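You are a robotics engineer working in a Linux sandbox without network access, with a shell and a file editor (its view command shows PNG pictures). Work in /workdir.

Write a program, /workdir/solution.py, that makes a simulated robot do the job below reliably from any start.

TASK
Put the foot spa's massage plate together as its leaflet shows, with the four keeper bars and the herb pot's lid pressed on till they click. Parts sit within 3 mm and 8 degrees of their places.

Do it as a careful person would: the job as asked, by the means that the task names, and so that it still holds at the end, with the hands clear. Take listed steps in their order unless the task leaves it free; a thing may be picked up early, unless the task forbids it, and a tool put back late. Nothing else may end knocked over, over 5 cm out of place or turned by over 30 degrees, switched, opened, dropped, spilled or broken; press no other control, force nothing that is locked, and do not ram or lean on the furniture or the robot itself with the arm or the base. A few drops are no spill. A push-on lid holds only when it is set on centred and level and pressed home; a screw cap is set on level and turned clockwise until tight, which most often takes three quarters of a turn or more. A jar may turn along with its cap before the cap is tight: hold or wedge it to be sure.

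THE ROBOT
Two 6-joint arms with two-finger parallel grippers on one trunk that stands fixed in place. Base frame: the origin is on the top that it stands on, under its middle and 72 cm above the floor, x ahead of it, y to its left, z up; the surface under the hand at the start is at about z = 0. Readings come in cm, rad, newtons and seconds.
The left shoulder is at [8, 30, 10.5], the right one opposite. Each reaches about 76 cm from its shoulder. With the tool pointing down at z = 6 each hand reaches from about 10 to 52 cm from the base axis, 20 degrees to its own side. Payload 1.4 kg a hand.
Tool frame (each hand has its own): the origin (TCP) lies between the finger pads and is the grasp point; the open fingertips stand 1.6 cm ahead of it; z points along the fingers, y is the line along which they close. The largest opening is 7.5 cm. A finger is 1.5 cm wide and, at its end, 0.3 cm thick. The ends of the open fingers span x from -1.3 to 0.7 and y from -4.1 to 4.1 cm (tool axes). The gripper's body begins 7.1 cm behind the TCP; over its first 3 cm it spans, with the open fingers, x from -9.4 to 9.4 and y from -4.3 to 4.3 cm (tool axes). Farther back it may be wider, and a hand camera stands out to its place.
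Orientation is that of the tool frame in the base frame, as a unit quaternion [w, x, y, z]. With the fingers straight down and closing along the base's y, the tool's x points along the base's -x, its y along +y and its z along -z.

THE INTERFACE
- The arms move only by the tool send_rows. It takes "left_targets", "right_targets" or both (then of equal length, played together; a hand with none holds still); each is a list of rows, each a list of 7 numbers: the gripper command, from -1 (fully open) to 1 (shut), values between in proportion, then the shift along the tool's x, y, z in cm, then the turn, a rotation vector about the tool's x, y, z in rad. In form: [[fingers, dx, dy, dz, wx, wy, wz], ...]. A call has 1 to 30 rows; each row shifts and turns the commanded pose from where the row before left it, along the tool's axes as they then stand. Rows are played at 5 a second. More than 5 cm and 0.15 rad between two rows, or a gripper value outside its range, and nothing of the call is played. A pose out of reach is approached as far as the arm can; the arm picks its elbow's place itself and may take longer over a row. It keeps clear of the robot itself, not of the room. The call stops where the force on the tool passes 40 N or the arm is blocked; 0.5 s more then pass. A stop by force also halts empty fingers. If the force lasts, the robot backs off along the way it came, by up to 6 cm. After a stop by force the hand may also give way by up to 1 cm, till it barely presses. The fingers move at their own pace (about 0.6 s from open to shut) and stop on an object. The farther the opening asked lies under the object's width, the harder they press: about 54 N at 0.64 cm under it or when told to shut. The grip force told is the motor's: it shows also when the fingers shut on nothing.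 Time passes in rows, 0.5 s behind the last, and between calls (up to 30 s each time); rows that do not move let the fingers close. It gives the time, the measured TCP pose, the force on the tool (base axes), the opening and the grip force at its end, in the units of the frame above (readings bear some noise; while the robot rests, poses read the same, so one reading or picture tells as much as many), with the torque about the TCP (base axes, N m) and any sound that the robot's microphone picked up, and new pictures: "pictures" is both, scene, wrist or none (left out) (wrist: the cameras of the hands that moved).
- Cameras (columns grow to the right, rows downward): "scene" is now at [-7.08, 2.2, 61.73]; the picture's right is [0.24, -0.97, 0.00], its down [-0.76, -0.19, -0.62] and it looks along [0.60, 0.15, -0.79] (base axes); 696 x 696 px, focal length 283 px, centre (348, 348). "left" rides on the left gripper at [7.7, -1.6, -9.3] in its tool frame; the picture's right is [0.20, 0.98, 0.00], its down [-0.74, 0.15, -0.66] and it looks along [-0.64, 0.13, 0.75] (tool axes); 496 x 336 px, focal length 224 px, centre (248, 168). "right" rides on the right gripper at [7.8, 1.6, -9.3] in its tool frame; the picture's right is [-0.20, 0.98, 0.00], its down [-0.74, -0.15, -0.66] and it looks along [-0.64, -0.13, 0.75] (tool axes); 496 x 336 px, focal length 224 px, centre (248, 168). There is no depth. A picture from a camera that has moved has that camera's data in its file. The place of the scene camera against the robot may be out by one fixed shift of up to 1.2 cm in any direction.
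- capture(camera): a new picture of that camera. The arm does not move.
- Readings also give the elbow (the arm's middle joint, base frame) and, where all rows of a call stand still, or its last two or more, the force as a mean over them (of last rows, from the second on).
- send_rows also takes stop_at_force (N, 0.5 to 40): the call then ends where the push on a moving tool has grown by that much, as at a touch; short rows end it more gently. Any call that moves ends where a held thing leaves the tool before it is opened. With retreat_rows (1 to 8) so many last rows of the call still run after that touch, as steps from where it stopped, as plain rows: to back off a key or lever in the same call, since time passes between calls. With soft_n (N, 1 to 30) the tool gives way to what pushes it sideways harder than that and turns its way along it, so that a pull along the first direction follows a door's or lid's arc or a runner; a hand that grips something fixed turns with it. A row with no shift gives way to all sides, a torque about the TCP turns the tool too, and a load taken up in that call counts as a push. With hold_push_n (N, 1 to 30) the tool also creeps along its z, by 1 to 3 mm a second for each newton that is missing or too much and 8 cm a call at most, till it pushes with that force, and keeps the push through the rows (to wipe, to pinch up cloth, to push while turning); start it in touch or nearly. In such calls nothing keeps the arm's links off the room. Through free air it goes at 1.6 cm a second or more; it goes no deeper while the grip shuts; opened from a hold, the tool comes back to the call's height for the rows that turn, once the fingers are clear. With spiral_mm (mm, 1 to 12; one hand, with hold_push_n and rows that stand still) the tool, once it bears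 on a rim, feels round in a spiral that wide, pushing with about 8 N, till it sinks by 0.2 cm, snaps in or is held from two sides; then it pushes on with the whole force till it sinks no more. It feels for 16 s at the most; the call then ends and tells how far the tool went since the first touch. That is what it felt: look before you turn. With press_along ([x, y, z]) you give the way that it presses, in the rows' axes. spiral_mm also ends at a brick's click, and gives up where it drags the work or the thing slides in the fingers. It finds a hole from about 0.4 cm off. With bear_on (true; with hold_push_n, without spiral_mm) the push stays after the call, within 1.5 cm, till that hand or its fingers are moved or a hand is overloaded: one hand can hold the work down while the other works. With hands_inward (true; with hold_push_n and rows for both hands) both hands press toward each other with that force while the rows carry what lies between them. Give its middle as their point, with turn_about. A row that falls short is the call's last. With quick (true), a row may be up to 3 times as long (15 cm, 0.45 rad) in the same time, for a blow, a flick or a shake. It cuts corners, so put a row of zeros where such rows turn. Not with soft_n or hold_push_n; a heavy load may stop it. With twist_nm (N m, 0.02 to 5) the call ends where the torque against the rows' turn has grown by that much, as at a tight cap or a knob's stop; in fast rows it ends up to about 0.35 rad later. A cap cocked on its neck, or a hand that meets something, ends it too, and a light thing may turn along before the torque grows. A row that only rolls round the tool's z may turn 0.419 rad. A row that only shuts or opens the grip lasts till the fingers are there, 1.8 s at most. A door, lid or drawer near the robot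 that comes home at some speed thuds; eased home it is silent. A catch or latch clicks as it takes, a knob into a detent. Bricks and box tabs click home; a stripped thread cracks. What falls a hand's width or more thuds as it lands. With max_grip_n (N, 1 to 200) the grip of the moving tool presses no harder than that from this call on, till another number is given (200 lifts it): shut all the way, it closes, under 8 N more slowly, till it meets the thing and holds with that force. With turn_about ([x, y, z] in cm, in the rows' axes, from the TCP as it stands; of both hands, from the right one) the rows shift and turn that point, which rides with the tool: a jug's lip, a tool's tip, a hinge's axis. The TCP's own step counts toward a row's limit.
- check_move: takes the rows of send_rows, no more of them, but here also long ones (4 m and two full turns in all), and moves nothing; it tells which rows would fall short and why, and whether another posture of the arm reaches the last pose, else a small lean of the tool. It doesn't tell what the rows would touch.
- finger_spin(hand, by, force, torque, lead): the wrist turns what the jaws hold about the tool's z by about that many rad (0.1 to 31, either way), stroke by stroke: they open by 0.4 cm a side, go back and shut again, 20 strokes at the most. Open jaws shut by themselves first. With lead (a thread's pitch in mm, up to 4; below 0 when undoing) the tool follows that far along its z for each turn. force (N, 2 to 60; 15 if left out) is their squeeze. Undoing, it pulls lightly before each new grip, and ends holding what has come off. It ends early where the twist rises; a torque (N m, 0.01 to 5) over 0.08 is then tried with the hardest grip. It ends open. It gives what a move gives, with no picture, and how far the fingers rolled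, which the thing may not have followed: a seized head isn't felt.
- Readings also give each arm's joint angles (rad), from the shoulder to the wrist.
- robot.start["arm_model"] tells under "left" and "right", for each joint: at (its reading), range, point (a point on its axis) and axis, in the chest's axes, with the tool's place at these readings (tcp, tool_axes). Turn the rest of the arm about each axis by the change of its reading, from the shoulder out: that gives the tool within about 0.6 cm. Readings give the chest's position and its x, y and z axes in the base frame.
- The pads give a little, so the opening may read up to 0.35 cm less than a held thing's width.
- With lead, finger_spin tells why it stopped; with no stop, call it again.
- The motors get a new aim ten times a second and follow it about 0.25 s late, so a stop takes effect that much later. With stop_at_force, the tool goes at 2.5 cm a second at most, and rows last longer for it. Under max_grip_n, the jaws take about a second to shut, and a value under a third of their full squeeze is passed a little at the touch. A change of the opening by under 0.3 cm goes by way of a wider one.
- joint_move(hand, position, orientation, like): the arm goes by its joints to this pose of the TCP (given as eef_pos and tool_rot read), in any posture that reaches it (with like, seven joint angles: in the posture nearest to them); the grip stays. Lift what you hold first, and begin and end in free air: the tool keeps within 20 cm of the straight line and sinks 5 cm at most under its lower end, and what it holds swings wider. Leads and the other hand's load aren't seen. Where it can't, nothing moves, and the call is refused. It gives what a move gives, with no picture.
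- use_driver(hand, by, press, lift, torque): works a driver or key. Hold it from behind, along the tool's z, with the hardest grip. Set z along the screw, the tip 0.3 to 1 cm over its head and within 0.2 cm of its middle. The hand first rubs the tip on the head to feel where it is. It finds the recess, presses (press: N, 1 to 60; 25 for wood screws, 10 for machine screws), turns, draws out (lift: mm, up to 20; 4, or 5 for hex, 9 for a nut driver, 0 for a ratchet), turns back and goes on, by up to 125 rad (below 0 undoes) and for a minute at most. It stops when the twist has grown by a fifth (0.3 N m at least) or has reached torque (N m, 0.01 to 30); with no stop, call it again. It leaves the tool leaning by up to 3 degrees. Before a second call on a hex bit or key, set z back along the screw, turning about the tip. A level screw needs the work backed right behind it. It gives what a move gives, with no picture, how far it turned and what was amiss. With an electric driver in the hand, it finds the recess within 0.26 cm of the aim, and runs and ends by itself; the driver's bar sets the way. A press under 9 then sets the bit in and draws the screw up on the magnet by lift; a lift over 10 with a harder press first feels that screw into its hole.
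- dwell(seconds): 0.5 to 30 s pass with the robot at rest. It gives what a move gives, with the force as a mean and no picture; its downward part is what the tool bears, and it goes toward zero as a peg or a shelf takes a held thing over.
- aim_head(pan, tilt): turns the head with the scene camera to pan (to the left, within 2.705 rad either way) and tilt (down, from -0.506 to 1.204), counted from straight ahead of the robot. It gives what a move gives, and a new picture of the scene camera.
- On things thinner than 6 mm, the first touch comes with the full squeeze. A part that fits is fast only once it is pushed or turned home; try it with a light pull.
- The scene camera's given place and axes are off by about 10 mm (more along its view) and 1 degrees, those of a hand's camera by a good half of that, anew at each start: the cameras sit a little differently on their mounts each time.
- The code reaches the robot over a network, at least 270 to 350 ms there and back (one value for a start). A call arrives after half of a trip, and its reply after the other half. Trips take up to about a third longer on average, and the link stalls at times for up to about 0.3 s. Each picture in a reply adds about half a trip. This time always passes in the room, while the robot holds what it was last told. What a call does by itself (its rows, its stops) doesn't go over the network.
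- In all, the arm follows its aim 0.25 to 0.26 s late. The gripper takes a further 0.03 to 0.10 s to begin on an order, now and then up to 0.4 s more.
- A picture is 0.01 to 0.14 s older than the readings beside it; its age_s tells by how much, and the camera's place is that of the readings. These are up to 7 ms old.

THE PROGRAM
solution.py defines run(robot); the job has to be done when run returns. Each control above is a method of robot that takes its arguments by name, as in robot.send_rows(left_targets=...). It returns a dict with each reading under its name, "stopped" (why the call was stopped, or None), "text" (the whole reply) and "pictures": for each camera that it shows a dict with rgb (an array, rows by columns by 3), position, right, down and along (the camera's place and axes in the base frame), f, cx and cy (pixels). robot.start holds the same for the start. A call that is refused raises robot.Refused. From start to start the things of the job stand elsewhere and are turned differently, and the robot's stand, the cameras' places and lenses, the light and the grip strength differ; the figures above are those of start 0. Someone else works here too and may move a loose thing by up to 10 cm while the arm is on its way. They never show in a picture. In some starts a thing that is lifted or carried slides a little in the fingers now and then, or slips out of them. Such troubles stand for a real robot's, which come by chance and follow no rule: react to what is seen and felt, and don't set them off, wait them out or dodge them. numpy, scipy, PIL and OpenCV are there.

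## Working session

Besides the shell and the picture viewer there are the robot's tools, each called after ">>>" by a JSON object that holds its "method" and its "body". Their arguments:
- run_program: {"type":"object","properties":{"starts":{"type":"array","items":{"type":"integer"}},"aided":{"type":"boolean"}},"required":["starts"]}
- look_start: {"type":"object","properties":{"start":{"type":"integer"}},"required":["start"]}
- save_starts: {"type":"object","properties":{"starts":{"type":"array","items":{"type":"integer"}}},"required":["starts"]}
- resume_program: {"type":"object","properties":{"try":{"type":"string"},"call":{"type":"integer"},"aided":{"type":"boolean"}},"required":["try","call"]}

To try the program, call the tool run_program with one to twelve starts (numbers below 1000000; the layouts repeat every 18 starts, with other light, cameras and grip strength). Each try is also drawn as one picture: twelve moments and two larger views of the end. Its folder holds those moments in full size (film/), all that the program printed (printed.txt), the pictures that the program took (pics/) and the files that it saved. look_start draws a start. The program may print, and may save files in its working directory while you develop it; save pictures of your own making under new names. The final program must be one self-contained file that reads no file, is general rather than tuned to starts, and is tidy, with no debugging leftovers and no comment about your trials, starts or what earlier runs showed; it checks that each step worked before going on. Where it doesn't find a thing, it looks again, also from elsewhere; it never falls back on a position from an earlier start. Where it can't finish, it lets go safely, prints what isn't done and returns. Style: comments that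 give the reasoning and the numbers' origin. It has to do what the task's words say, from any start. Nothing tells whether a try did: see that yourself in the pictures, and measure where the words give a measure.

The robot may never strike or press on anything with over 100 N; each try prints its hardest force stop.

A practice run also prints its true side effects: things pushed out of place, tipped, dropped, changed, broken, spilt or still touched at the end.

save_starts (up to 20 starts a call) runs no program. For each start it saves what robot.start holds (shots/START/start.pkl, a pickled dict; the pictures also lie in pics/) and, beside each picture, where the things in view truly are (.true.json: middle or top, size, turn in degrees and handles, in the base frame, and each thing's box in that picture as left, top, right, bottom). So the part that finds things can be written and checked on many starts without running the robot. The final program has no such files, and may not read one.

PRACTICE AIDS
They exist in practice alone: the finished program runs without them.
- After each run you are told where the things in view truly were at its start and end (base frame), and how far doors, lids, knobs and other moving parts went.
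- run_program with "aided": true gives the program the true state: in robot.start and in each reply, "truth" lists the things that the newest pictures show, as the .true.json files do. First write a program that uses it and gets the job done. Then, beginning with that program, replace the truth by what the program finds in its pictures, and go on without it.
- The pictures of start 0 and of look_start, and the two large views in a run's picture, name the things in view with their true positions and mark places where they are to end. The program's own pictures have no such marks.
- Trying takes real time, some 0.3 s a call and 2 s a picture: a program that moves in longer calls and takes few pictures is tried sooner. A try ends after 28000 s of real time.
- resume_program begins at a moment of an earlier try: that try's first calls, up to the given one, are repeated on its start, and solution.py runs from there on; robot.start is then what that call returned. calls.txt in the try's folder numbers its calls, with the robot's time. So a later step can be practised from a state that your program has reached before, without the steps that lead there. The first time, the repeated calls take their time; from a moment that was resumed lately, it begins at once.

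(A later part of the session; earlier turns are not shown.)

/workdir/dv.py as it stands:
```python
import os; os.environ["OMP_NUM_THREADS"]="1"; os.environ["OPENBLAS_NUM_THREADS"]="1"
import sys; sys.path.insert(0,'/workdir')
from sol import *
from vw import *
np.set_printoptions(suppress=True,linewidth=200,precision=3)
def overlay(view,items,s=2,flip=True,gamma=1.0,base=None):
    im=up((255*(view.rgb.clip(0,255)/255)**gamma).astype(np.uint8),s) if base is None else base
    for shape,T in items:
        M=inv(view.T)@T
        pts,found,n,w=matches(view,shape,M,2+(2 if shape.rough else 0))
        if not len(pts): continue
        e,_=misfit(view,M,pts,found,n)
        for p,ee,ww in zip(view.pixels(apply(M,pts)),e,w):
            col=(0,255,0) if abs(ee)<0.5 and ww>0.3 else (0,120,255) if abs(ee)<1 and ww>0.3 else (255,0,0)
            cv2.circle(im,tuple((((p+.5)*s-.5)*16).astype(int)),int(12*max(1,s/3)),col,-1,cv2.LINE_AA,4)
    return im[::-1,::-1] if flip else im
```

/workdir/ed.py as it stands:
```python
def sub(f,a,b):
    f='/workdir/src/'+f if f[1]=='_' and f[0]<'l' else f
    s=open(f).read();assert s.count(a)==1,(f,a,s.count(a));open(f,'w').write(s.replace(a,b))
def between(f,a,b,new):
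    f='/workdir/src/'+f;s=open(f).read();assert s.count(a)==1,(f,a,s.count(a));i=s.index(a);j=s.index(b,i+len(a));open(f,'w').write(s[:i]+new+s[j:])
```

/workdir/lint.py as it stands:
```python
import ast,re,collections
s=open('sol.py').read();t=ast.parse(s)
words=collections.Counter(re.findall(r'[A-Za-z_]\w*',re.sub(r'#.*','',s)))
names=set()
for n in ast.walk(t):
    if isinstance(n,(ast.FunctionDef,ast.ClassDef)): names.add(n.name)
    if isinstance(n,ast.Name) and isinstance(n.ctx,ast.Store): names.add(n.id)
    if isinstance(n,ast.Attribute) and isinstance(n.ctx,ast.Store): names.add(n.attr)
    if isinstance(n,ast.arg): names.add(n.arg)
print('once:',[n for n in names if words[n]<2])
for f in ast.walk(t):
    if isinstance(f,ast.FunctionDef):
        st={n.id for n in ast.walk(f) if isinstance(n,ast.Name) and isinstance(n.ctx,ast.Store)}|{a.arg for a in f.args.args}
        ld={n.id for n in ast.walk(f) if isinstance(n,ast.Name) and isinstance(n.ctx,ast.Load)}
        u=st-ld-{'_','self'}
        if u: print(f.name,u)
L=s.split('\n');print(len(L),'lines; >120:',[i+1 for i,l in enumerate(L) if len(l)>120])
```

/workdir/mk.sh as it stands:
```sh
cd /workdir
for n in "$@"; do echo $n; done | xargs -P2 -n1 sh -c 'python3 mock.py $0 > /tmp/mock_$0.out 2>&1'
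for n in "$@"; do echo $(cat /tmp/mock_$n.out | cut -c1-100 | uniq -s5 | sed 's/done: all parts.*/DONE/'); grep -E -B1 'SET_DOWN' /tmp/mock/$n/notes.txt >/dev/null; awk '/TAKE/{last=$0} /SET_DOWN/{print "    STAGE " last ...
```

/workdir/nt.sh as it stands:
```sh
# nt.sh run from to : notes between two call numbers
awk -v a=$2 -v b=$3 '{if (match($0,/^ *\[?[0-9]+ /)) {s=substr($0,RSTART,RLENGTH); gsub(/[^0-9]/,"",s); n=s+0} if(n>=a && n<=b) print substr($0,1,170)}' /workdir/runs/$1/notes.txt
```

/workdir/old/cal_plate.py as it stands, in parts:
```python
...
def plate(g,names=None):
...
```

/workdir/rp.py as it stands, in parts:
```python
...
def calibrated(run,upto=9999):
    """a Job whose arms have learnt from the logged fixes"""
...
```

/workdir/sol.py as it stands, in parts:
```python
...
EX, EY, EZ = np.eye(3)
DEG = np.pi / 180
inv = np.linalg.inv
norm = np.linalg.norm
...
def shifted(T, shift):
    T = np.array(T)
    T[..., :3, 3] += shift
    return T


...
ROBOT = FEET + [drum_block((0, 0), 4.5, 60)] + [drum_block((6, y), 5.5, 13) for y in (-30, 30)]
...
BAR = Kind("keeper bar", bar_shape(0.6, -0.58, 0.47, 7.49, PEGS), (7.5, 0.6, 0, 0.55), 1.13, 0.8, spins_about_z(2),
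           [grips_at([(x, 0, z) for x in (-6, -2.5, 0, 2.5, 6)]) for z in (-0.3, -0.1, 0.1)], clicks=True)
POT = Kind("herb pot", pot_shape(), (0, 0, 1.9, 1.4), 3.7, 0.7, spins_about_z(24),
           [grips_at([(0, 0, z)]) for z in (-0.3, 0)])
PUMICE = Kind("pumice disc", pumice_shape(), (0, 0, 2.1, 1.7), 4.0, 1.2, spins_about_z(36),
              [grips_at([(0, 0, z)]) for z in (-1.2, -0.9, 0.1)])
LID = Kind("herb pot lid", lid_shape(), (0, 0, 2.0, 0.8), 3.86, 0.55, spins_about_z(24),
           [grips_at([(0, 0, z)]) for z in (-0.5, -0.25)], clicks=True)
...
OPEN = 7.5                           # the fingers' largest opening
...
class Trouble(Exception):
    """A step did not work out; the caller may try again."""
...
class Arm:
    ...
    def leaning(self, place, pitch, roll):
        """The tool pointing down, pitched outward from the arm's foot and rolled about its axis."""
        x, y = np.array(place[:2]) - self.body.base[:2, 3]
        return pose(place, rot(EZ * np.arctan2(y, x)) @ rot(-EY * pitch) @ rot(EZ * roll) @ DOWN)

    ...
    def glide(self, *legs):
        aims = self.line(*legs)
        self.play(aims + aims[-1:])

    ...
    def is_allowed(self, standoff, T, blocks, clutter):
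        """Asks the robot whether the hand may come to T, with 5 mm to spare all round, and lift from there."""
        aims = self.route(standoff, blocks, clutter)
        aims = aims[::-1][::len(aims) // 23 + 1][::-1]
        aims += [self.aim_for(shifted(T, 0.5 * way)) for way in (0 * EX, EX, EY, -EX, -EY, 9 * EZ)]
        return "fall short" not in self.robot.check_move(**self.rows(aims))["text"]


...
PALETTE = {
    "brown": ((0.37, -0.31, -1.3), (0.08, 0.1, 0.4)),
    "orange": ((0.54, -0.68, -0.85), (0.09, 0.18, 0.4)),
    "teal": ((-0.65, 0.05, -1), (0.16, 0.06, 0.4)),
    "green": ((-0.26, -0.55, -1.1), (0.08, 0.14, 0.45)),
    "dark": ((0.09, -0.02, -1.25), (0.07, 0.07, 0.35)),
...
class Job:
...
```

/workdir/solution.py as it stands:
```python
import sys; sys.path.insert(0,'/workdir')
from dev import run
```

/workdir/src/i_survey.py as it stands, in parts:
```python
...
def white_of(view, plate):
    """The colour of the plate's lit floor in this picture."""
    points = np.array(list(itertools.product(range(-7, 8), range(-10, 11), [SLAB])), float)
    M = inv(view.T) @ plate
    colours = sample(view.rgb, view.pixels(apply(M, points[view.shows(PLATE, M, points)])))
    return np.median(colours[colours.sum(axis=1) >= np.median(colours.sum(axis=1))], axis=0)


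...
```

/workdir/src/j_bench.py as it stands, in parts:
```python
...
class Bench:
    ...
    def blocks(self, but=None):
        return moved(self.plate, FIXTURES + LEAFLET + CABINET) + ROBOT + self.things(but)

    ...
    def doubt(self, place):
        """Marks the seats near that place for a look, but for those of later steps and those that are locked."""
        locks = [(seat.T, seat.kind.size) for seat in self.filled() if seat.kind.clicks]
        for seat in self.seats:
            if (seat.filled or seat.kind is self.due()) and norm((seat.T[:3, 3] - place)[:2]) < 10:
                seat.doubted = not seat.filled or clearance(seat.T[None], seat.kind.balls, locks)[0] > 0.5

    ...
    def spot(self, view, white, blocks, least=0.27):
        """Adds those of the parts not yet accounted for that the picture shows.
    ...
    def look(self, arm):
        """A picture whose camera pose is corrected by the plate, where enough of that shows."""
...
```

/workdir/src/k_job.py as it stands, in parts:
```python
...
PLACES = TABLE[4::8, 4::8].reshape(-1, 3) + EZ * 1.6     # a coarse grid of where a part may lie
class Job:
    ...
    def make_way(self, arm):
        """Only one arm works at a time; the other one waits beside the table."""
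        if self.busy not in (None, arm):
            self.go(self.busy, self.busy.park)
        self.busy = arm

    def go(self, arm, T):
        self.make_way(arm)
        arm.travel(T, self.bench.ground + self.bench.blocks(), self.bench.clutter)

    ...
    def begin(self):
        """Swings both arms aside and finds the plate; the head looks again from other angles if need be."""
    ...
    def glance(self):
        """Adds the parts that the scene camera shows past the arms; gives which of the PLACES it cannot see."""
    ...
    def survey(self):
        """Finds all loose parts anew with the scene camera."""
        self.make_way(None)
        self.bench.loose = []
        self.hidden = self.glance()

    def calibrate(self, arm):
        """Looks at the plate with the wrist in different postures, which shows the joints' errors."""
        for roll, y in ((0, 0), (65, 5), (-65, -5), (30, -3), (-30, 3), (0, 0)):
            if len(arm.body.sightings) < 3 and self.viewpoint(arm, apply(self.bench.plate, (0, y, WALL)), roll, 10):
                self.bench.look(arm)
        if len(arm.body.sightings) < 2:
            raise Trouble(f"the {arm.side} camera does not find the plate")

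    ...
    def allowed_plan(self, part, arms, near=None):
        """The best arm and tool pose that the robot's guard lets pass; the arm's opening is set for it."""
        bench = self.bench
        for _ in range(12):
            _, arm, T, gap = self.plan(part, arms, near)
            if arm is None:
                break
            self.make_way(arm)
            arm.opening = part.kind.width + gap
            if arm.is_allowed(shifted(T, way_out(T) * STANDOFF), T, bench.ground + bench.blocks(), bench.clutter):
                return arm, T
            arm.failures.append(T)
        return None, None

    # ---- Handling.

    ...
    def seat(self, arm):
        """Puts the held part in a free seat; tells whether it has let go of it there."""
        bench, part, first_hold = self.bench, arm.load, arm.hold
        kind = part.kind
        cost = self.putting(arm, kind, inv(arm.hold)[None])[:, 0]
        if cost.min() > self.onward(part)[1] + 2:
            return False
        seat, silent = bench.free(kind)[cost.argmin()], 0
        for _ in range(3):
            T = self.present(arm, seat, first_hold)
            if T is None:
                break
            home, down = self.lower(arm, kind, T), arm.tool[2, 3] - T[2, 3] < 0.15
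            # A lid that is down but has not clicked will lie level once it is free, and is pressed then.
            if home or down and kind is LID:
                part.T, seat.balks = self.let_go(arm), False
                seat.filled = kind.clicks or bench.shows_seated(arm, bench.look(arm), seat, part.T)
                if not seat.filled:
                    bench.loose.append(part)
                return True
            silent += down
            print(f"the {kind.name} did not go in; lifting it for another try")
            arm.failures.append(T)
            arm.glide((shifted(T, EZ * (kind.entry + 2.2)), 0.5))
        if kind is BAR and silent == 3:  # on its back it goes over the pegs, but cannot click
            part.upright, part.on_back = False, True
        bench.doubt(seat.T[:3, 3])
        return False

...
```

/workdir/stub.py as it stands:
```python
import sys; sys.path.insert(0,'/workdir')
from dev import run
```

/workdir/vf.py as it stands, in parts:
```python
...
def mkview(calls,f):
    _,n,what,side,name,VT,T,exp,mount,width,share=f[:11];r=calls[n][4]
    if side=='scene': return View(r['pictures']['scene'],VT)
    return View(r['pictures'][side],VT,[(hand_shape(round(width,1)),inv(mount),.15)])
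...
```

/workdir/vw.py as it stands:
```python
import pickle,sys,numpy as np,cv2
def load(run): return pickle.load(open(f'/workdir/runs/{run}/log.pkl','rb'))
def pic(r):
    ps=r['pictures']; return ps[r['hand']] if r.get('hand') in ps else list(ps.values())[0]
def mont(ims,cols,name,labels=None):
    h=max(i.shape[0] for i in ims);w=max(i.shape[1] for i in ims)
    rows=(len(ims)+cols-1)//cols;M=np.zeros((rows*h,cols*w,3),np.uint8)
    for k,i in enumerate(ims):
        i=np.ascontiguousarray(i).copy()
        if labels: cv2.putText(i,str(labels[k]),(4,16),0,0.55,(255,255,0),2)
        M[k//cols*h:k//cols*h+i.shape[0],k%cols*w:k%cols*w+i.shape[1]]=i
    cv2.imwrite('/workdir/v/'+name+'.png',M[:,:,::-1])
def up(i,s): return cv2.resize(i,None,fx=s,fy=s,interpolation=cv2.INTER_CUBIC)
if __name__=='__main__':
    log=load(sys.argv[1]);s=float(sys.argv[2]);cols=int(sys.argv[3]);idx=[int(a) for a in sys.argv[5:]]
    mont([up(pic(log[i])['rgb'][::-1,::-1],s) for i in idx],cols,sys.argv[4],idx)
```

```bash
cd /workdir && cat > t_spot3.py <<'E'
from dv import *; import time,sol,json,glob
S=pickle.load(open('scenes.pkl','rb'))
class R:
    Refused=Exception
    def __init__(s,st,a,b,c): s.start=st;s.a,s.b,s.c=a,b,c
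    def aim_head(s,**k): return s.b
    def capture(s,**k): return s.c
    def send_rows(s,**k): return s.a
ob=sol.blobs;OUT={};TR=[]
def blobs(tint,plain,kind,count):
    f=ob(tint,plain,kind,count);T=[np.array(t['centre'][:2]) for t in TR if kind.name in t['name'] and ('lid' in t['name'])==(kind is LID)]
    d=[min([norm(p[:2]-t) for t in T],default=9) for s,p,y in f]
    OUT[kind]=(min([s for (s,p,y),e in zip(f,d) if e<4],default=0),max([s for (s,p,y),e in zip(f,d) if e>=4],default=0),sum(e<4 for e in d)-len(T));return f
sol.blobs=blobs
part=int(sys.argv[1]);G=sol.PALETTE['glare on wood']
for k in list(S)[part::2]:
    TR[:]=S[k][0]['truth'];J=Job(R(*S[k]));J.begin();res=[]
    for g in (((9,9,9),(1,1,1)),G):
        sol.PALETTE['glare on wood']=g;J.survey();res.append(dict(OUT))
    print(k[:3]+k[9:].ljust(5),' | '.join(f'{kd.name.split()[-1][:3]} '+' '.join(f'{100*r[kd][0]:.0f}/{100*r[kd][1]:.0f}'+'!'*bool(r[kd][2]) for r in res) for kd in (POT,LID,BAR,PUMICE)))
E
(python3 t_spot3.py 0 > /tmp/a0 & python3 t_spot3.py 1 > /tmp/a1; wait); sort /tmp/a0 /tmp/a1
```

```text
0120     pot 86/0 86/0 | lid 89/12 89/11 | bar 60/29 60/27 | dis 25/4 24/4
0121     pot 69/2 76/2 | lid 80/34 97/35 | bar 71/24 73/25 | dis 76/11 75/11
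01213    pot 75/1 76/0 | lid 78/7 62/11 | bar 75/23 75/22 | dis 74/20 78/20
01214    pot 4/-0! 4/-0! | lid 77/13 79/18 | bar 74/29 77/29 | dis 81/3 84/3
01215    pot 2/1! 2/1! | lid 77/31 79/31 | bar 66/26 66/26 | dis 83/9 83/8
01216    pot 70/1 76/1 | lid 87/0 86/4 | bar 69/27! 78/27! | dis 70/22 73/22
0124     pot 69/0 71/0 | lid 85/35 93/37 | bar 49/26 51/27 | dis 71/17 74/17
0125     pot 65/0 75/0 | lid 87/2 89/1 | bar 73/42 76/41 | dis 59/14 59/13
0130     pot 88/1 88/0 | lid 90/11 88/9 | bar 60/32 60/30 | dis 20/3 19/3
0131     pot 65/1 72/1 | lid 80/33 96/33 | bar 71/31 73/30 | dis 76/11 76/11
01314    pot 3/-0! 73/-0 | lid 77/14 79/18 | bar 75/29 78/29 | dis 81/4 84/3
01315    pot 81/1 81/1 | lid 79/31 81/31 | bar 65/25 66/26 | dis 83/9 83/8
01316    pot 71/1 76/1 | lid 87/-0 86/4 | bar 69/26! 78/26! | dis 70/22 74/22
0132     pot 85/0 85/0 | lid 89/9 90/19 | bar 71/83 84/83 | dis 67/14 77/14
0133     pot 4/0! 4/0! | lid 93/26 93/26 | bar 64/25 64/26 | dis 86/4 85/3
0136     pot 3/1! 3/0! | lid 69/10 82/16 | bar 26/27! 27/27! | dis 74/16 78/15
0140     pot 5/1! 5/1! | lid 89/11 88/10 | bar 61/27 60/26 | dis 25/4 24/4
01410    pot 9/0! 9/0! | lid 86/28 80/31 | bar 75/24 78/24 | dis 74/4 77/3
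01411    pot 73/1 73/1 | lid 71/34 72/35 | bar 75/32 82/31 | dis 77/47 77/47
01412    pot 71/0 73/0 | lid 82/0 80/-0 | bar 69/56! 69/58! | dis 66/27 66/27
01414    pot 2/0! 2/0! | lid 79/17 82/20 | bar 73/29 76/24 | dis 81/4 84/4
0147     pot 72/0 72/0 | lid 86/18 87/19 | bar 66/81 80/81 | dis 72/17 73/16
0148     pot 71/0 72/-0 | lid 88/19 93/18 | bar 60/34 70/34 | dis 90/5 90/4
0149     pot 27/1 29/1 | lid 83/16 86/18 | bar 69/25 71/28 | dis 77/16 78/16
0151012  pot 67/0 68/0 | lid 90/30 94/33 | bar 43/26 45/23 | dis 67/16 70/16
0152003  pot 72/0 78/0 | lid 88/-0 86/-0 | bar 75/41 78/40 | dis 60/9 59/9
01526    pot 69/0 70/0 | lid 82/21 89/21 | bar 67/30 70/27 | dis 85/3 84/2
01531    pot 72/1 76/1 | lid 79/18 64/25 | bar 75/22 75/23 | dis 67/21 76/20
01535    pot 10/1! 11/0! | lid 92/30 91/32 | bar 75/29 79/28 | dis 75/6 77/5
01738    pot 88/0 88/0 | lid 95/5 94/15 | bar 75/77 86/77 | dis 66/15 76/15
0183008  pot 83/0 82/0 | lid 90/8 88/13 | bar 78/72 83/72 | dis 77/15 80/15
01844    pot 72/0 73/0 | lid 82/25 92/24 | bar 22/23! 70/24 | dis 82/3 82/3
01845    pot 37/0 37/0 | lid 95/19 94/19 | bar 58/38 59/36 | dis 76/11 75/9
01846    pot 12/0! 12/0! | lid 77/20 74/22 | bar 75/29 20/29! | dis 77/4 78/3
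01847    pot 0/74! 0/77! | lid 0/77! 0/78! | bar 0/67! 0/69! | dis 0/76! 0/76!
01848    pot 75/0 77/0 | lid 81/1 80/-0 | bar 58/47 58/46 | dis 68/18 68/18
02149    pot 80/0 82/0 | lid 87/20 72/25 | bar 74/27 77/27 | dis 72/21 78/20
02150    pot 3/0! 70/0 | lid 86/29 89/32 | bar 68/23 72/23 | dis 78/4 81/4
02151    pot 86/0 86/0 | lid 85/29 86/29 | bar 77/37! 82/38! | dis 86/42 86/42
02152    pot 76/0 79/0 | lid 78/12 78/14 | bar 76/28! 80/28! | dis 77/22 78/22
02153    pot 4/0! 5/0! | lid 98/27 97/29 | bar 76/37 78/34 | dis 75/4 76/3
02154    pot 2/1! 2/0! | lid 89/11 89/11 | bar 74/31 75/29 | dis 30/5 30/5
```

```bash
cd /workdir && python3 - <<'E'
from ed import *
between('k_job.py','''    def search(self, kind):''','''    # ---- Planning.''','''    def searching(self):
        """Looks for parts from one place after another, first where the survey could not see."""
        bench, hidden = self.bench, self.hidden
        for arm in self.arms:            # what lies under a waiting arm shows when that is swung ahead
            self.go(arm, arm.leaning((27, arm.body.base[1, 3], 14), 5 * DEG, 0))
            hidden = hidden & self.glance()
            yield
        lookouts = [lookout for arm in self.arms for lookout in self.lookouts(arm)]
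        reach = np.min([norm((PLACES - arm.body.base[:3, 3])[:, :2], axis=1) for arm in self.arms], axis=0)
        chance = np.where(hidden, 1, np.where(self.hidden, 0.3, 0.05)) * (reach < 66)
        for _ in range(10):
            arm, T, seen = max(lookouts, key=lambda lookout: chance[lookout[2]].sum())
            chance[seen] *= 0.2
            self.calibrate(arm)
            self.make_way(arm)
            arm.opening = OPEN
            if arm.is_allowed(T, T, bench.ground + bench.blocks(), bench.clutter):
                self.go(arm, T)
                bench.spot(bench.look(arm), arm.white, ROBOT, 0.35)
                yield

    def search(self, kind):
        bench = self.bench
        if not any(part.kind is kind for _ in self.searching() for part in bench.loose):
            bench.misses = [(other, place) for other, place in bench.misses if other is not kind]
            raise Trouble(f"no {kind.name} was found")

''')
E
python3 build.py; cat > t4.py <<'E'
from rp import *
J,calls,fits=calibrated('021_start52',240);b=J.bench
WH={}
for n in sorted(fits):
    for f in fits[n]:
        if f[2]=='fix' and f[10]>.65 and f[3] not in WH:
            w=mkview(calls,f);w.T=b.plate@inv(f[6])@w.T;WH[f[3]]=white_of(w,b.plate)
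ob=sol.blobs
def blobs(tint,plain,kind,count):
    f=ob(tint,plain,kind,count)
    if kind in(BAR,LID,PUMICE): print('   ',kind.name,[(round(float(s),2),p[:2].round(0).tolist()) for s,p,y in f[:2]])
    return f
sol.blobs=blobs
for s in b.seats[:9]: s.filled=True
for n in (237,241,245,249,253,256,259,263,267):
    f=fits[n][0];v=mkview(calls,f);b.loose=[];print(n);b.spot(v,WH[f[3]],ROBOT,.35)
E
python3 t4.py
```

```text
237
    herb pot lid [(-0.02, [22.0, 37.0]), (-0.02, [18.0, 36.0])]
    keeper bar [(0.08, [41.0, 49.0]), (0.07, [38.0, 49.0])]
    pumice disc [(0.07, [70.0, 51.0]), (-0.01, [38.0, 57.0])]
241
    herb pot lid [(0.06, [11.0, -53.0]), (0.02, [19.0, -52.0])]
    keeper bar [(0.51, [14.0, -46.0]), (0.15, [11.0, -48.0])]
    pumice disc [(-0.0, [18.0, -50.0]), (-0.01, [20.0, -53.0])]
245
    herb pot lid [(-0.01, [24.0, 35.0]), (-0.01, [27.0, 36.0])]
    keeper bar [(0.18, [61.0, 46.0]), (0.14, [57.0, 44.0])]
    pumice disc [(0.28, [57.0, 43.0]), (0.21, [27.0, 43.0])]
249
    herb pot lid [(0.13, [15.0, -44.0]), (0.03, [22.0, -44.0])]
    keeper bar [(0.59, [16.0, -44.0]), (0.08, [9.0, -51.0])]
    pumice disc [(0.07, [41.0, -46.0]), (0.04, [47.0, -47.0])]
253
    herb pot lid [(0.12, [14.0, 10.0]), (0.03, [12.0, 7.0])]
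    keeper bar [(0.17, [25.0, -12.0]), (0.12, [57.0, 3.0])]
    pumice disc [(0.42, [24.0, -17.0]), (0.17, [41.0, -1.0])]
256
    herb pot lid [(-0.01, [26.0, 36.0]), (-0.01, [22.0, 32.0])]
    keeper bar [(0.13, [48.0, 48.0]), (0.13, [50.0, 48.0])]
    pumice disc [(0.26, [60.0, 42.0]), (0.22, [44.0, 42.0])]
259
    herb pot lid [(0.01, [14.0, 6.0]), (0.0, [18.0, 3.0])]
    keeper bar [(0.38, [24.0, -14.0]), (0.19, [22.0, -13.0])]
    pumice disc [(0.09, [40.0, -1.0]), (0.07, [47.0, -1.0])]
263
    herb pot lid [(0.07, [22.0, -46.0]), (0.01, [20.0, -52.0])]
    keeper bar [(0.05, [32.0, -48.0]), (0.02, [40.0, -45.0])]
    pumice disc [(0.05, [22.0, -46.0]), (0.03, [28.0, -48.0])]
267
    herb pot lid [(0.71, [32.0, -26.0]), (-0.0, [40.0, -2.0])]
    keeper bar [(0.32, [24.0, -18.0]), (0.22, [25.0, -19.0])]
    pumice disc [(0.71, [24.0, -16.0]), (0.17, [24.0, -19.0])]
```

```bash
cd /workdir && bash nt.sh 021_start49 160 186; echo ...; bash nt.sh 021_start49 305 322; echo; bash nt.sh 021_start54 196 214;  echo ...; bash nt.sh 021_start54 262 296
```

```text
   161 fix r 0.83/234 (-0.1 -0.5 -0.1 | -0.0 -0.3 -0.1)
   161 hand 0.91/72 (0.2 -0.2 0.6 | 0.1 0.5 -0.5)
   settled in 2 (-0.4 0.1 -0.3 | -0.2 0.1 0.0)
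   164 fix r 0.82/209 (-0.0 -0.6 -0.4 | -0.1 -0.0 -0.1)
   164 hand 0.77/72 (-0.5 -0.1 0.5 | -0.1 0.6 0.3)
   settled in 1 (0.2 0.4 -0.0 | 0.0 -0.1 -0.3)
  165 lower [47.3 -30.7 4.4] tilt 8 pitch 8 side -0 roll 2 (0.2 0.4 13.0 | 0.0 -0.1 -0.3)
    [166 t453.9] heard: snap
   lowered in 1 (1.1 -0.9 -1.1 | -0.1 -0.7 -0.3) [0.9, -1.2, -1.3] True
   172 fix r 0.73/243 (-0.3 0.4 0.5 | 0.3 0.0 0.1)
   172 sight keeper bar 0.90/103 (-4.6 1.6 0.0 | 0.1 -0.1 -1.3)[24.9 -27.7 1.5]
173 t467 TAKE keeper bar right [24.9 -27.7 1.5] tilt 7 pitch 7 side 2 roll 16 gap 1.2 at 2.5
   settled in 1 (-0.0 -0.9 2.9 | 0.1 0.3 0.4)
   sunk in 0 (-0.5 0.8 -1.6 | -0.0 0.3 0.1)
   width 1.13
   179 fix r 0.78/368 (0.4 -0.8 0.1 | 0.1 -0.3 -0.2)
   179 hand 0.80/71 (0.2 0.1 4.2 | 0.5 -7.7 -0.5)
179 t483 SET_DOWN
   181 fix r 0.80/290 (0.4 0.7 -0.2 | -0.1 -0.3 0.2)
   settled in 1 (-0.0 -1.5 0.4 | -0.5 0.1 0.5)
186 t507 INSPECT keeper bar [47.2 -23.7 4.5] filled=False
...
   306 fix r 0.78/482 (0.1 0.1 -0.6 | -0.0 0.0 0.1)
   306 check 0.77/107 (-0.7 -0.5 0.6 | -0.5 -0.1 -0.0) True
   309 fix r 0.00/0 NO
   309 sight herb pot lid 0.76/141 (-2.5 1.1 0.5 | -32.5 0.3 0.0)[28.4 10.3 1.7]
   312 fix r 0.00/0 NO
   312 sight herb pot lid 0.74/128 (0.8 -1.1 -0.4 | 1.6 -0.8 0.5)[28.5 10.2 1.7]
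313 t885 TAKE herb pot lid right [28.5 10.2 1.7] tilt 12 pitch 13 side 0 roll -15 gap 1.2 
   settled in 2 (-0.6 -0.1 -0.1 | 0.0 0.1 -0.2)
   sunk in 1 (0.3 0.5 0.7 | 0.4 -0.3 0.1)
   width 3.86
319 t900 SET_DOWN
   321 fix r 0.00/0 NO
   settled in 2 (0.3 -0.3 -0.5 | 0.0 -0.1 -0.2)

   196 fix l 0.87/315 (-0.7 -0.9 -0.3 | -0.0 -0.4 0.1)
   196 hand 0.87/85 (-0.2 0.1 -0.7 | -0.1 -0.5 0.0)
   settled in 2 (0.2 -0.8 2.1 | 0.0 -0.0 -0.5)
   199 fix l 0.87/317 (0.5 1.0 -0.0 | 0.0 -0.0 0.1)
   199 hand 0.83/85 (-0.2 0.1 0.5 | -1.0 0.2 0.4)
   settled in 2 (0.4 -0.3 -0.2 | -0.2 0.1 0.4)
  201 lower [46.2 14.5 4.5] tilt 14 pitch 10 side -3 roll -14 (0.4 -0.3 12.8 | -0.2 0.1 0.4)
    [202 t551.7] heard: snap
   lowered in 1 (0.7 0.2 -0.1 | -0.4 -0.8 0.3) [4.5, -1.2, 5.3] True
    [204 t554.8] heard: pop
205 t557 PRESS
205 t557 INSPECT keeper bar [46.2 14.5 4.5] filled=True
   207 fix l 0.81/579 (0.3 0.3 0.0 | -0.1 0.1 0.0)
   207 check 0.86/116 (1.2 -0.5 -1.9 | 0.6 0.0 0.1) True
   207 sight keeper bar 0.86/116 (0.0 0.0 0.0 | 0.0 0.0 0.0)[46.2 14.5 4.5]
   settled in 2 (-0.2 -0.5 -1.2 | -0.1 -0.2 -0.0)
  210 lower [45.8 14.1 6.5] tilt 21 pitch 0 side -20 roll 105 (-0.2 -0.5 8.8 | -0.1 -0.2 -0.0)
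    [211 t576.0] heard: snap
   lowered in 1 (0.4 1.1 1.6 | 1.1 -0.6 -0.1) [-2.0, -0.2, 6.2] True
...
   265 fix l 0.79/636 (-0.1 0.3 -1.6 | 0.1 -0.2 -0.2)
   265 hand 0.96/72 (-0.9 -0.3 -0.7 | 0.1 0.2 0.2)
   settled in 2 (0.5 -0.5 2.8 | -0.3 -0.2 0.1)
   268 fix l 0.83/590 (0.3 0.4 0.9 | -0.1 0.1 0.1)
   268 hand 0.81/71 (-0.1 -0.0 0.2 | 0.1 -0.1 0.1)
   settled in 3 (-0.4 0.3 -0.1 | 0.1 0.3 0.0)
  271 lower [46.1 5.5 4.5] tilt 14 pitch 8 side -7 roll -27 (-0.4 0.3 12.9 | 0.1 0.3 0.0)
    [272 t733.9] heard: snap, pop
   lowered in 1 (-0.3 -0.4 -0.1 | -0.3 -0.4 -0.0) [2.3, -1.7, 9.7] True
275 t740 PRESS
275 t740 INSPECT keeper bar [46.1 5.5 4.5] filled=True
   277 fix l 0.78/586 (-0.6 -1.6 -1.1 | 0.2 0.4 -0.2)
   277 check 0.86/125 (0.3 -0.0 -0.2 | -1.0 0.2 0.3) True
   277 sight keeper bar 0.86/125 (0.0 0.0 0.0 | 0.0 0.0 0.0)[46.1 5.5 4.5]
   settled in 2 (-0.3 0.5 -0.5 | 0.0 0.1 -0.1)
  280 lower [46.1 6.1 6.5] tilt 21 pitch 3 side 20 roll -106 (-0.3 0.5 9.5 | 0.0 0.1 -0.1)
   lowered in 5 (-1.3 -1.9 -2.6 | -2.4 0.3 0.1) [-0.2, 11.1, 20.9] FAILED
286 t766 PRESS
286 t766 INSPECT keeper bar [46.0 -1.5 4.5] filled=True
   289 fix r 0.80/361 (-0.2 -0.5 -0.3 | 0.3 0.1 -0.0)
   289 check 0.90/116 (0.2 -0.5 1.0 | -2.5 0.7 -0.8) True
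   289 sight keeper bar 0.90/116 (0.0 0.0 0.0 | 0.0 0.0 0.0)[46.0 -1.5 4.5]
   settled in 3 (-0.1 0.2 -0.8 | -0.1 -0.0 -0.1)
  293 lower [46.2 -2.2 6.4] tilt 28 pitch 2 side -30 roll 99 (-0.1 0.2 9.2 | -0.1 -0.0 -0.1)
    [294 t794.5] heard: snap
   lowered in 1 (-1.2 1.3 3.2 | 0.9 0.4 -0.2) [3.6, -3.7, 6.9] True
```

```bash
cd /workdir && python3 - <<'E'
from ed import *
sub('k_job.py','''            arm.failures.append(T)
            arm.glide((shifted(T, EZ * (kind.entry + 2.2)), 0.5))
''','''            arm.failures.append(T)
            bench.doubt(seat.T[:3, 3])
            arm.glide((shifted(T, EZ * (kind.entry + 2.2)), 0.5))
''')
sub('k_job.py','''            part.upright, part.on_back = False, True
        bench.doubt(seat.T[:3, 3])
''','''            part.upright, part.on_back = False, True
''')
E
python3 build.py; python3 lint.py; grep -n "capture\|aim_head\|def spot\|'spot'" mock.py | head; (time bash mk.sh 16 4) 2>&1 | tail
```

```text
once: ['run']
2162 lines; >120: [635, 765, 858, 1343, 1345, 1441, 1462, 1470, 1482, 1483, 1550, 2031, 2045, 2093, 2151]
45:    def aim_head(s,**k): return s.reply()
46:    capture=aim_head
53:def spot(self,*a,**k):
    STAGE 227 t485 TAKE keeper bar right [39.3 -44.2 0.6] tilt 14 pitch 13 side -6 roll -24 gap 1.2 at -2.4
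    STAGE 274 t586 TAKE keeper bar left [25.5 3.4 1.3] tilt 0 pitch 0 side -0 roll -87 gap 1.2 at -6.0
   306 t657 TAKE herb pot right [26.3 -14.0 3.0] tilt 43 pitch -0 side -43 roll 112 gap 1.2 
    STAGE 306 t657 TAKE herb pot right [26.3 -14.0 3.0] tilt 43 pitch -0 side -43 roll 112 gap 1.2 
   341 t742 TAKE pumice disc left [26.3 10.0 3.2] tilt 41 pitch 1 side -41 roll 91 gap 1.2 
    STAGE 341 t742 TAKE pumice disc left [26.3 10.0 3.2] tilt 41 pitch 1 side -41 roll 91 gap 1.2 

real	0m2.276s
user	0m2.662s
sys	0m1.035s
```

```bash
cd /workdir && cat /tmp/mock_16.out /tmp/mock_4.out | tail -20
```

```text
Traceback (most recent call last):
  File "/workdir/mock.py", line 3, in <module>
    S=pickle.load(open('/workdir/scenes.pkl','rb'));st0=S['011_start0'][0]
                                                        ~^^^^^^^^^^^^^^
KeyError: '011_start0'
Traceback (most recent call last):
  File "/workdir/mock.py", line 3, in <module>
    S=pickle.load(open('/workdir/scenes.pkl','rb'));st0=S['011_start0'][0]
                                                        ~^^^^^^^^^^^^^^
KeyError: '011_start0'
```

```bash
cd /workdir && grep -n "S\[" mock.py; sed -i "s/011_start0/012_start0/" mock.py; (time bash mk.sh 16 4) 2>&1 | tail
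```

```text
3:S=pickle.load(open('/workdir/scenes.pkl','rb'));st0=S['011_start0'][0]
--- 16 13 [234] DONE cpu 101 sim 490 calls 234
--- 4 13 [195] the keeper bar did not go in; lifting it for another try [225] trouble: no hand can get at the keeper bar [291] not done: 1 x keeper bar, 1 x herb pot, 1 x pumice disc, 1 x herb pot lid cpu 107 sim 664 calls 291
    STAGE 181 t387 TAKE keeper bar right [39.3 -44.2 0.6] tilt 14 pitch 13 side -6 roll -24 gap 1.2 at -2.4

real	1m48.907s
user	3m21.601s
sys	0m1.220s
```

```bash
cd /workdir && cat mock.py | sed -n 1,90p | cut -c1-220; grep -v "settled\|sunk\|width" /tmp/mock/4/notes.txt | sed -n '/^16[0-9] \|^17[0-9] \|^18[0-9] /,$p' | head -50 | cut -c1-150
```

```text
"""logic and planning dry run: exact arms, exact sight"""
from dv import *; import tr,time,sol,dev
S=pickle.load(open('/workdir/scenes.pkl','rb'));st0=S['012_start0'][0]
class Mock:
    class Refused(Exception): pass
    def __init__(s,n):
        s.start=st0;s.P,th=tr.things(tr.shot(n)[1]);s.t=0;s.job=None
        s.parts=[Part(k,T) for k,T in th]
        if len(s.parts)<13: s.parts.append(Part(BAR,yawed((22,-39.5,.6),160*DEG)))
        for p in s.parts:
            if p.kind is BAR and abs(p.T[2,2])<.5: p.T=p.T@turns(0,-np.pi/2);p.upright=False
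        s.T={d:pose(st0[d+'_eef_pos'],Rotation.from_quat(np.roll(st0[d+'_tool_rot'],-1)).as_matrix()) for d in('left','right')};s.w=dict(left=7.5,right=7.5);s.worst=9;s.held=None
    def reply(s,heard=None):
        r=dict(stopped=None,text='',t=s.t,pictures=st0['pictures'],heard=heard)
        for d in s.T: r[d+'_eef_pos']=s.T[d][:3,3];r[d+'_tool_rot']=np.roll(Rotation.from_matrix(s.T[d][:3,:3]).as_quat(),1);r[d+'_gripper_width']=s.w[d]
        return r
    def check_move(s,**k):
        assert len(list(k.values())[0])<=30;return dict(text='every row is in reach')
    def send_rows(s,**k):
        heard=None
        for arm in s.job.arms:
            d=arm.side;rows=k.get(d+'_targets')
            if not rows: continue
            assert len(rows)<=30
            for r in rows:
                if norm(r[1:4])>5 or norm(r[4:])>.15: raise Exception(f'row too long {r}')
                s.T[d]=s.T[d]@pose(r[1:4],rot(r[4:]));q=arm.body.inverse(s.T[d])
                if arm.body.slack(q)<0: dev.say('   OUT OF REACH',d,dev.at(s.T[d]),arm.body.slack(q))
                if arm.leeway(q[None],[])[0]<-.3: dev.say('   GUARD',d,dev.at(s.T[d]),arm.leeway(q[None],[])[0].round(1))
            want=(1-rows[-1][0])/2*7.5
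            if want<.1 and s.held is None:
                p=min(s.parts,key=lambda p:norm(p.T[:3,3]-s.T[d][:3,3]))
                s.held=(p,inv(s.T[d])@p.T);s.w[d]=p.kind.width;s.snapped=False
            elif want>.1:
                s.w[d]=want
                if s.held:
                    p=s.held[0];T=s.T[d]@s.held[1];s.held=None
                    if p.kind is BAR and abs(T[2,2])<.7: p.upright=True;T=s.job.bench.settled(T)
                    p.T=T
            if s.held and s.held[0].kind.clicks and not s.snapped:
                T=s.T[d]@s.held[1]
                if any(norm(T[:3,3]-x.T[:3,3])<.4 for x in s.job.bench.seats if x.kind is s.held[0].kind): heard='snap';s.snapped=True
        s.t+=len(rows or k['left_targets'])/5+.9+.2*('pictures' in k)
        return s.reply(heard)
    def aim_head(s,**k): return s.reply()
    capture=aim_head
M=[None]
_init=Job.__init__
def init(self,robot): _init(self,robot);M[0].job=self
Job.__init__=init
sol.find_plate=lambda v:M[0].P
sol.white_of=lambda *a:np.ones(3)
def spot(self,*a,**k):
    for p in M[0].parts:
        if self.missing(p.kind)>0 and all(norm(p.T[:3,3]-o.T[:3,3])>1 for o in self.loose+self.filled()): self.loose.append(Part(p.kind,p.T))
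Bench.spot=spot
def look(self,arm): arm.look();arm.body.sightings.append(0)
Bench.look=look
def sight(self,arm,part,view):
    p=min(M[0].parts,key=lambda p:norm(p.T[:3,3]-part.T[:3,3]));part.T=p.T;part.upright=p.upright;return True
Bench.sight=sight;Bench.find_in_hand=staticmethod(lambda *a:True);Bench.shows_seated=lambda *a:True
Arm.settle=Arm.settle.__closure__[1].cell_contents if not hasattr(Arm.settle.__closure__[0].cell_contents,'__call__') or Arm.settle.__closure__[1].cell_contents.__name__=='settle' else Arm.settle
os.makedirs('/tmp/mock',exist_ok=True)
for n in map(int,sys.argv[1:]):
    os.makedirs(f'/tmp/mock/{n}',exist_ok=True);os.chdir(f'/tmp/mock/{n}');dev.F[0]=None
    M[0]=Mock(n);dev.Spy.dump=lambda *a:None;t=time.time();print('---',n,len(M[0].parts));dev.run(M[0]);print('cpu',round(time.time()-t),'sim',round(M[0].t),'calls',dev.SPY[0].n)
165 t355 TAKE keeper bar right [17.4 -21.8 1.1] tilt 28 pitch -3 side 28 roll 44 gap 1.2 at 2.4
  173 lower [45.3 -9.5 4.5] tilt 14 pitch 13 side 6 roll 26 (0.0 0.0 13.0 | -0.0 0.0 -0.0)
    [174 t375.0000000000001] heard: snap
   lowered in 1 (-0.0 -0.0 -3.0 | -0.0 0.0 0.0) None True
181 t387 TAKE keeper bar right [39.3 -44.2 0.6] tilt 14 pitch 13 side -6 roll -24 gap 1.2 at -2.4
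  190 lower [45.3 -2.5 4.5] tilt 14 pitch 11 side 8 roll 36 (0.0 0.0 13.0 | -0.0 0.0 -0.0)
   lowered in 5 (0.0 -0.0 -16.0 | 0.0 -0.0 0.0) None FAILED
195 t419 >> the keeper bar did not go in; lifting it for another try
  200 lower [45.3 -2.5 4.5] tilt 14 pitch 11 side 8 roll 36 (0.0 0.0 13.0 | -0.0 0.0 -0.0)
   lowered in 5 (-0.0 -0.0 -16.0 | 0.0 -0.0 -0.0) None FAILED
205 t437 >> the keeper bar did not go in; lifting it for another try
  210 lower [45.3 -2.5 4.5] tilt 14 pitch 11 side 8 roll 36 (0.0 0.0 13.0 | -0.0 0.0 -0.0)
   lowered in 5 (-0.0 0.0 -16.0 | 0.0 -0.0 -0.0) None FAILED
215 t455 >> the keeper bar did not go in; lifting it for another try
216 t458 SET_DOWN
223 t473 INSPECT keeper bar [45.3 -2.5 4.5] filled=False
225 t479 DRAG
225 t479 >> trouble: no hand can get at the keeper bar
225 t479 RECOVER
230 t491 INSPECT keeper bar [45.3 -2.5 4.5] filled=False
233 t501 DRAG
233 t501 >> trouble: no hand can get at the keeper bar
233 t501 RECOVER
238 t513 INSPECT keeper bar [45.3 -2.5 4.5] filled=False
241 t523 DRAG
241 t523 >> trouble: no hand can get at the keeper bar
241 t523 RECOVER
246 t535 INSPECT keeper bar [45.3 -2.5 4.5] filled=False
249 t545 DRAG
249 t545 >> trouble: no hand can get at the keeper bar
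249 t545 RECOVER
254 t557 INSPECT keeper bar [45.3 -2.5 4.5] filled=False
257 t567 DRAG
257 t567 >> trouble: no hand can get at the keeper bar
257 t567 RECOVER
262 t579 INSPECT keeper bar [45.3 -2.5 4.5] filled=False
265 t589 DRAG
265 t589 >> trouble: no hand can get at the keeper bar
265 t589 RECOVER
270 t601 INSPECT keeper bar [45.3 -2.5 4.5] filled=False
273 t611 DRAG
273 t611 >> trouble: no hand can get at the keeper bar
273 t611 RECOVER
278 t623 INSPECT keeper bar [45.3 -2.5 4.5] filled=False
281 t633 DRAG
281 t633 >> trouble: no hand can get at the keeper bar
281 t633 RECOVER
286 t645 INSPECT keeper bar [45.3 -2.5 4.5] filled=False
289 t655 DRAG
289 t655 >> trouble: no hand can get at the keeper bar
```

```bash
cd /workdir && sed -i 's/s.held=(p,inv(s.T\[d\])@p.T);s.w/s.held=(p,inv(s.T[d])@p.T);s.held[1][1,3]=0;s.w/' mock.py && bash mk.sh 4 | tail -5; cp stub.py solution.py
```

```text
--- 4 13 [261] DONE cpu 130 sim 566 calls 261
    STAGE 198 t424 TAKE herb pot right [20.0 -32.1 1.9] tilt 17 pitch -17 side -1 roll -3 gap 1.2 
```

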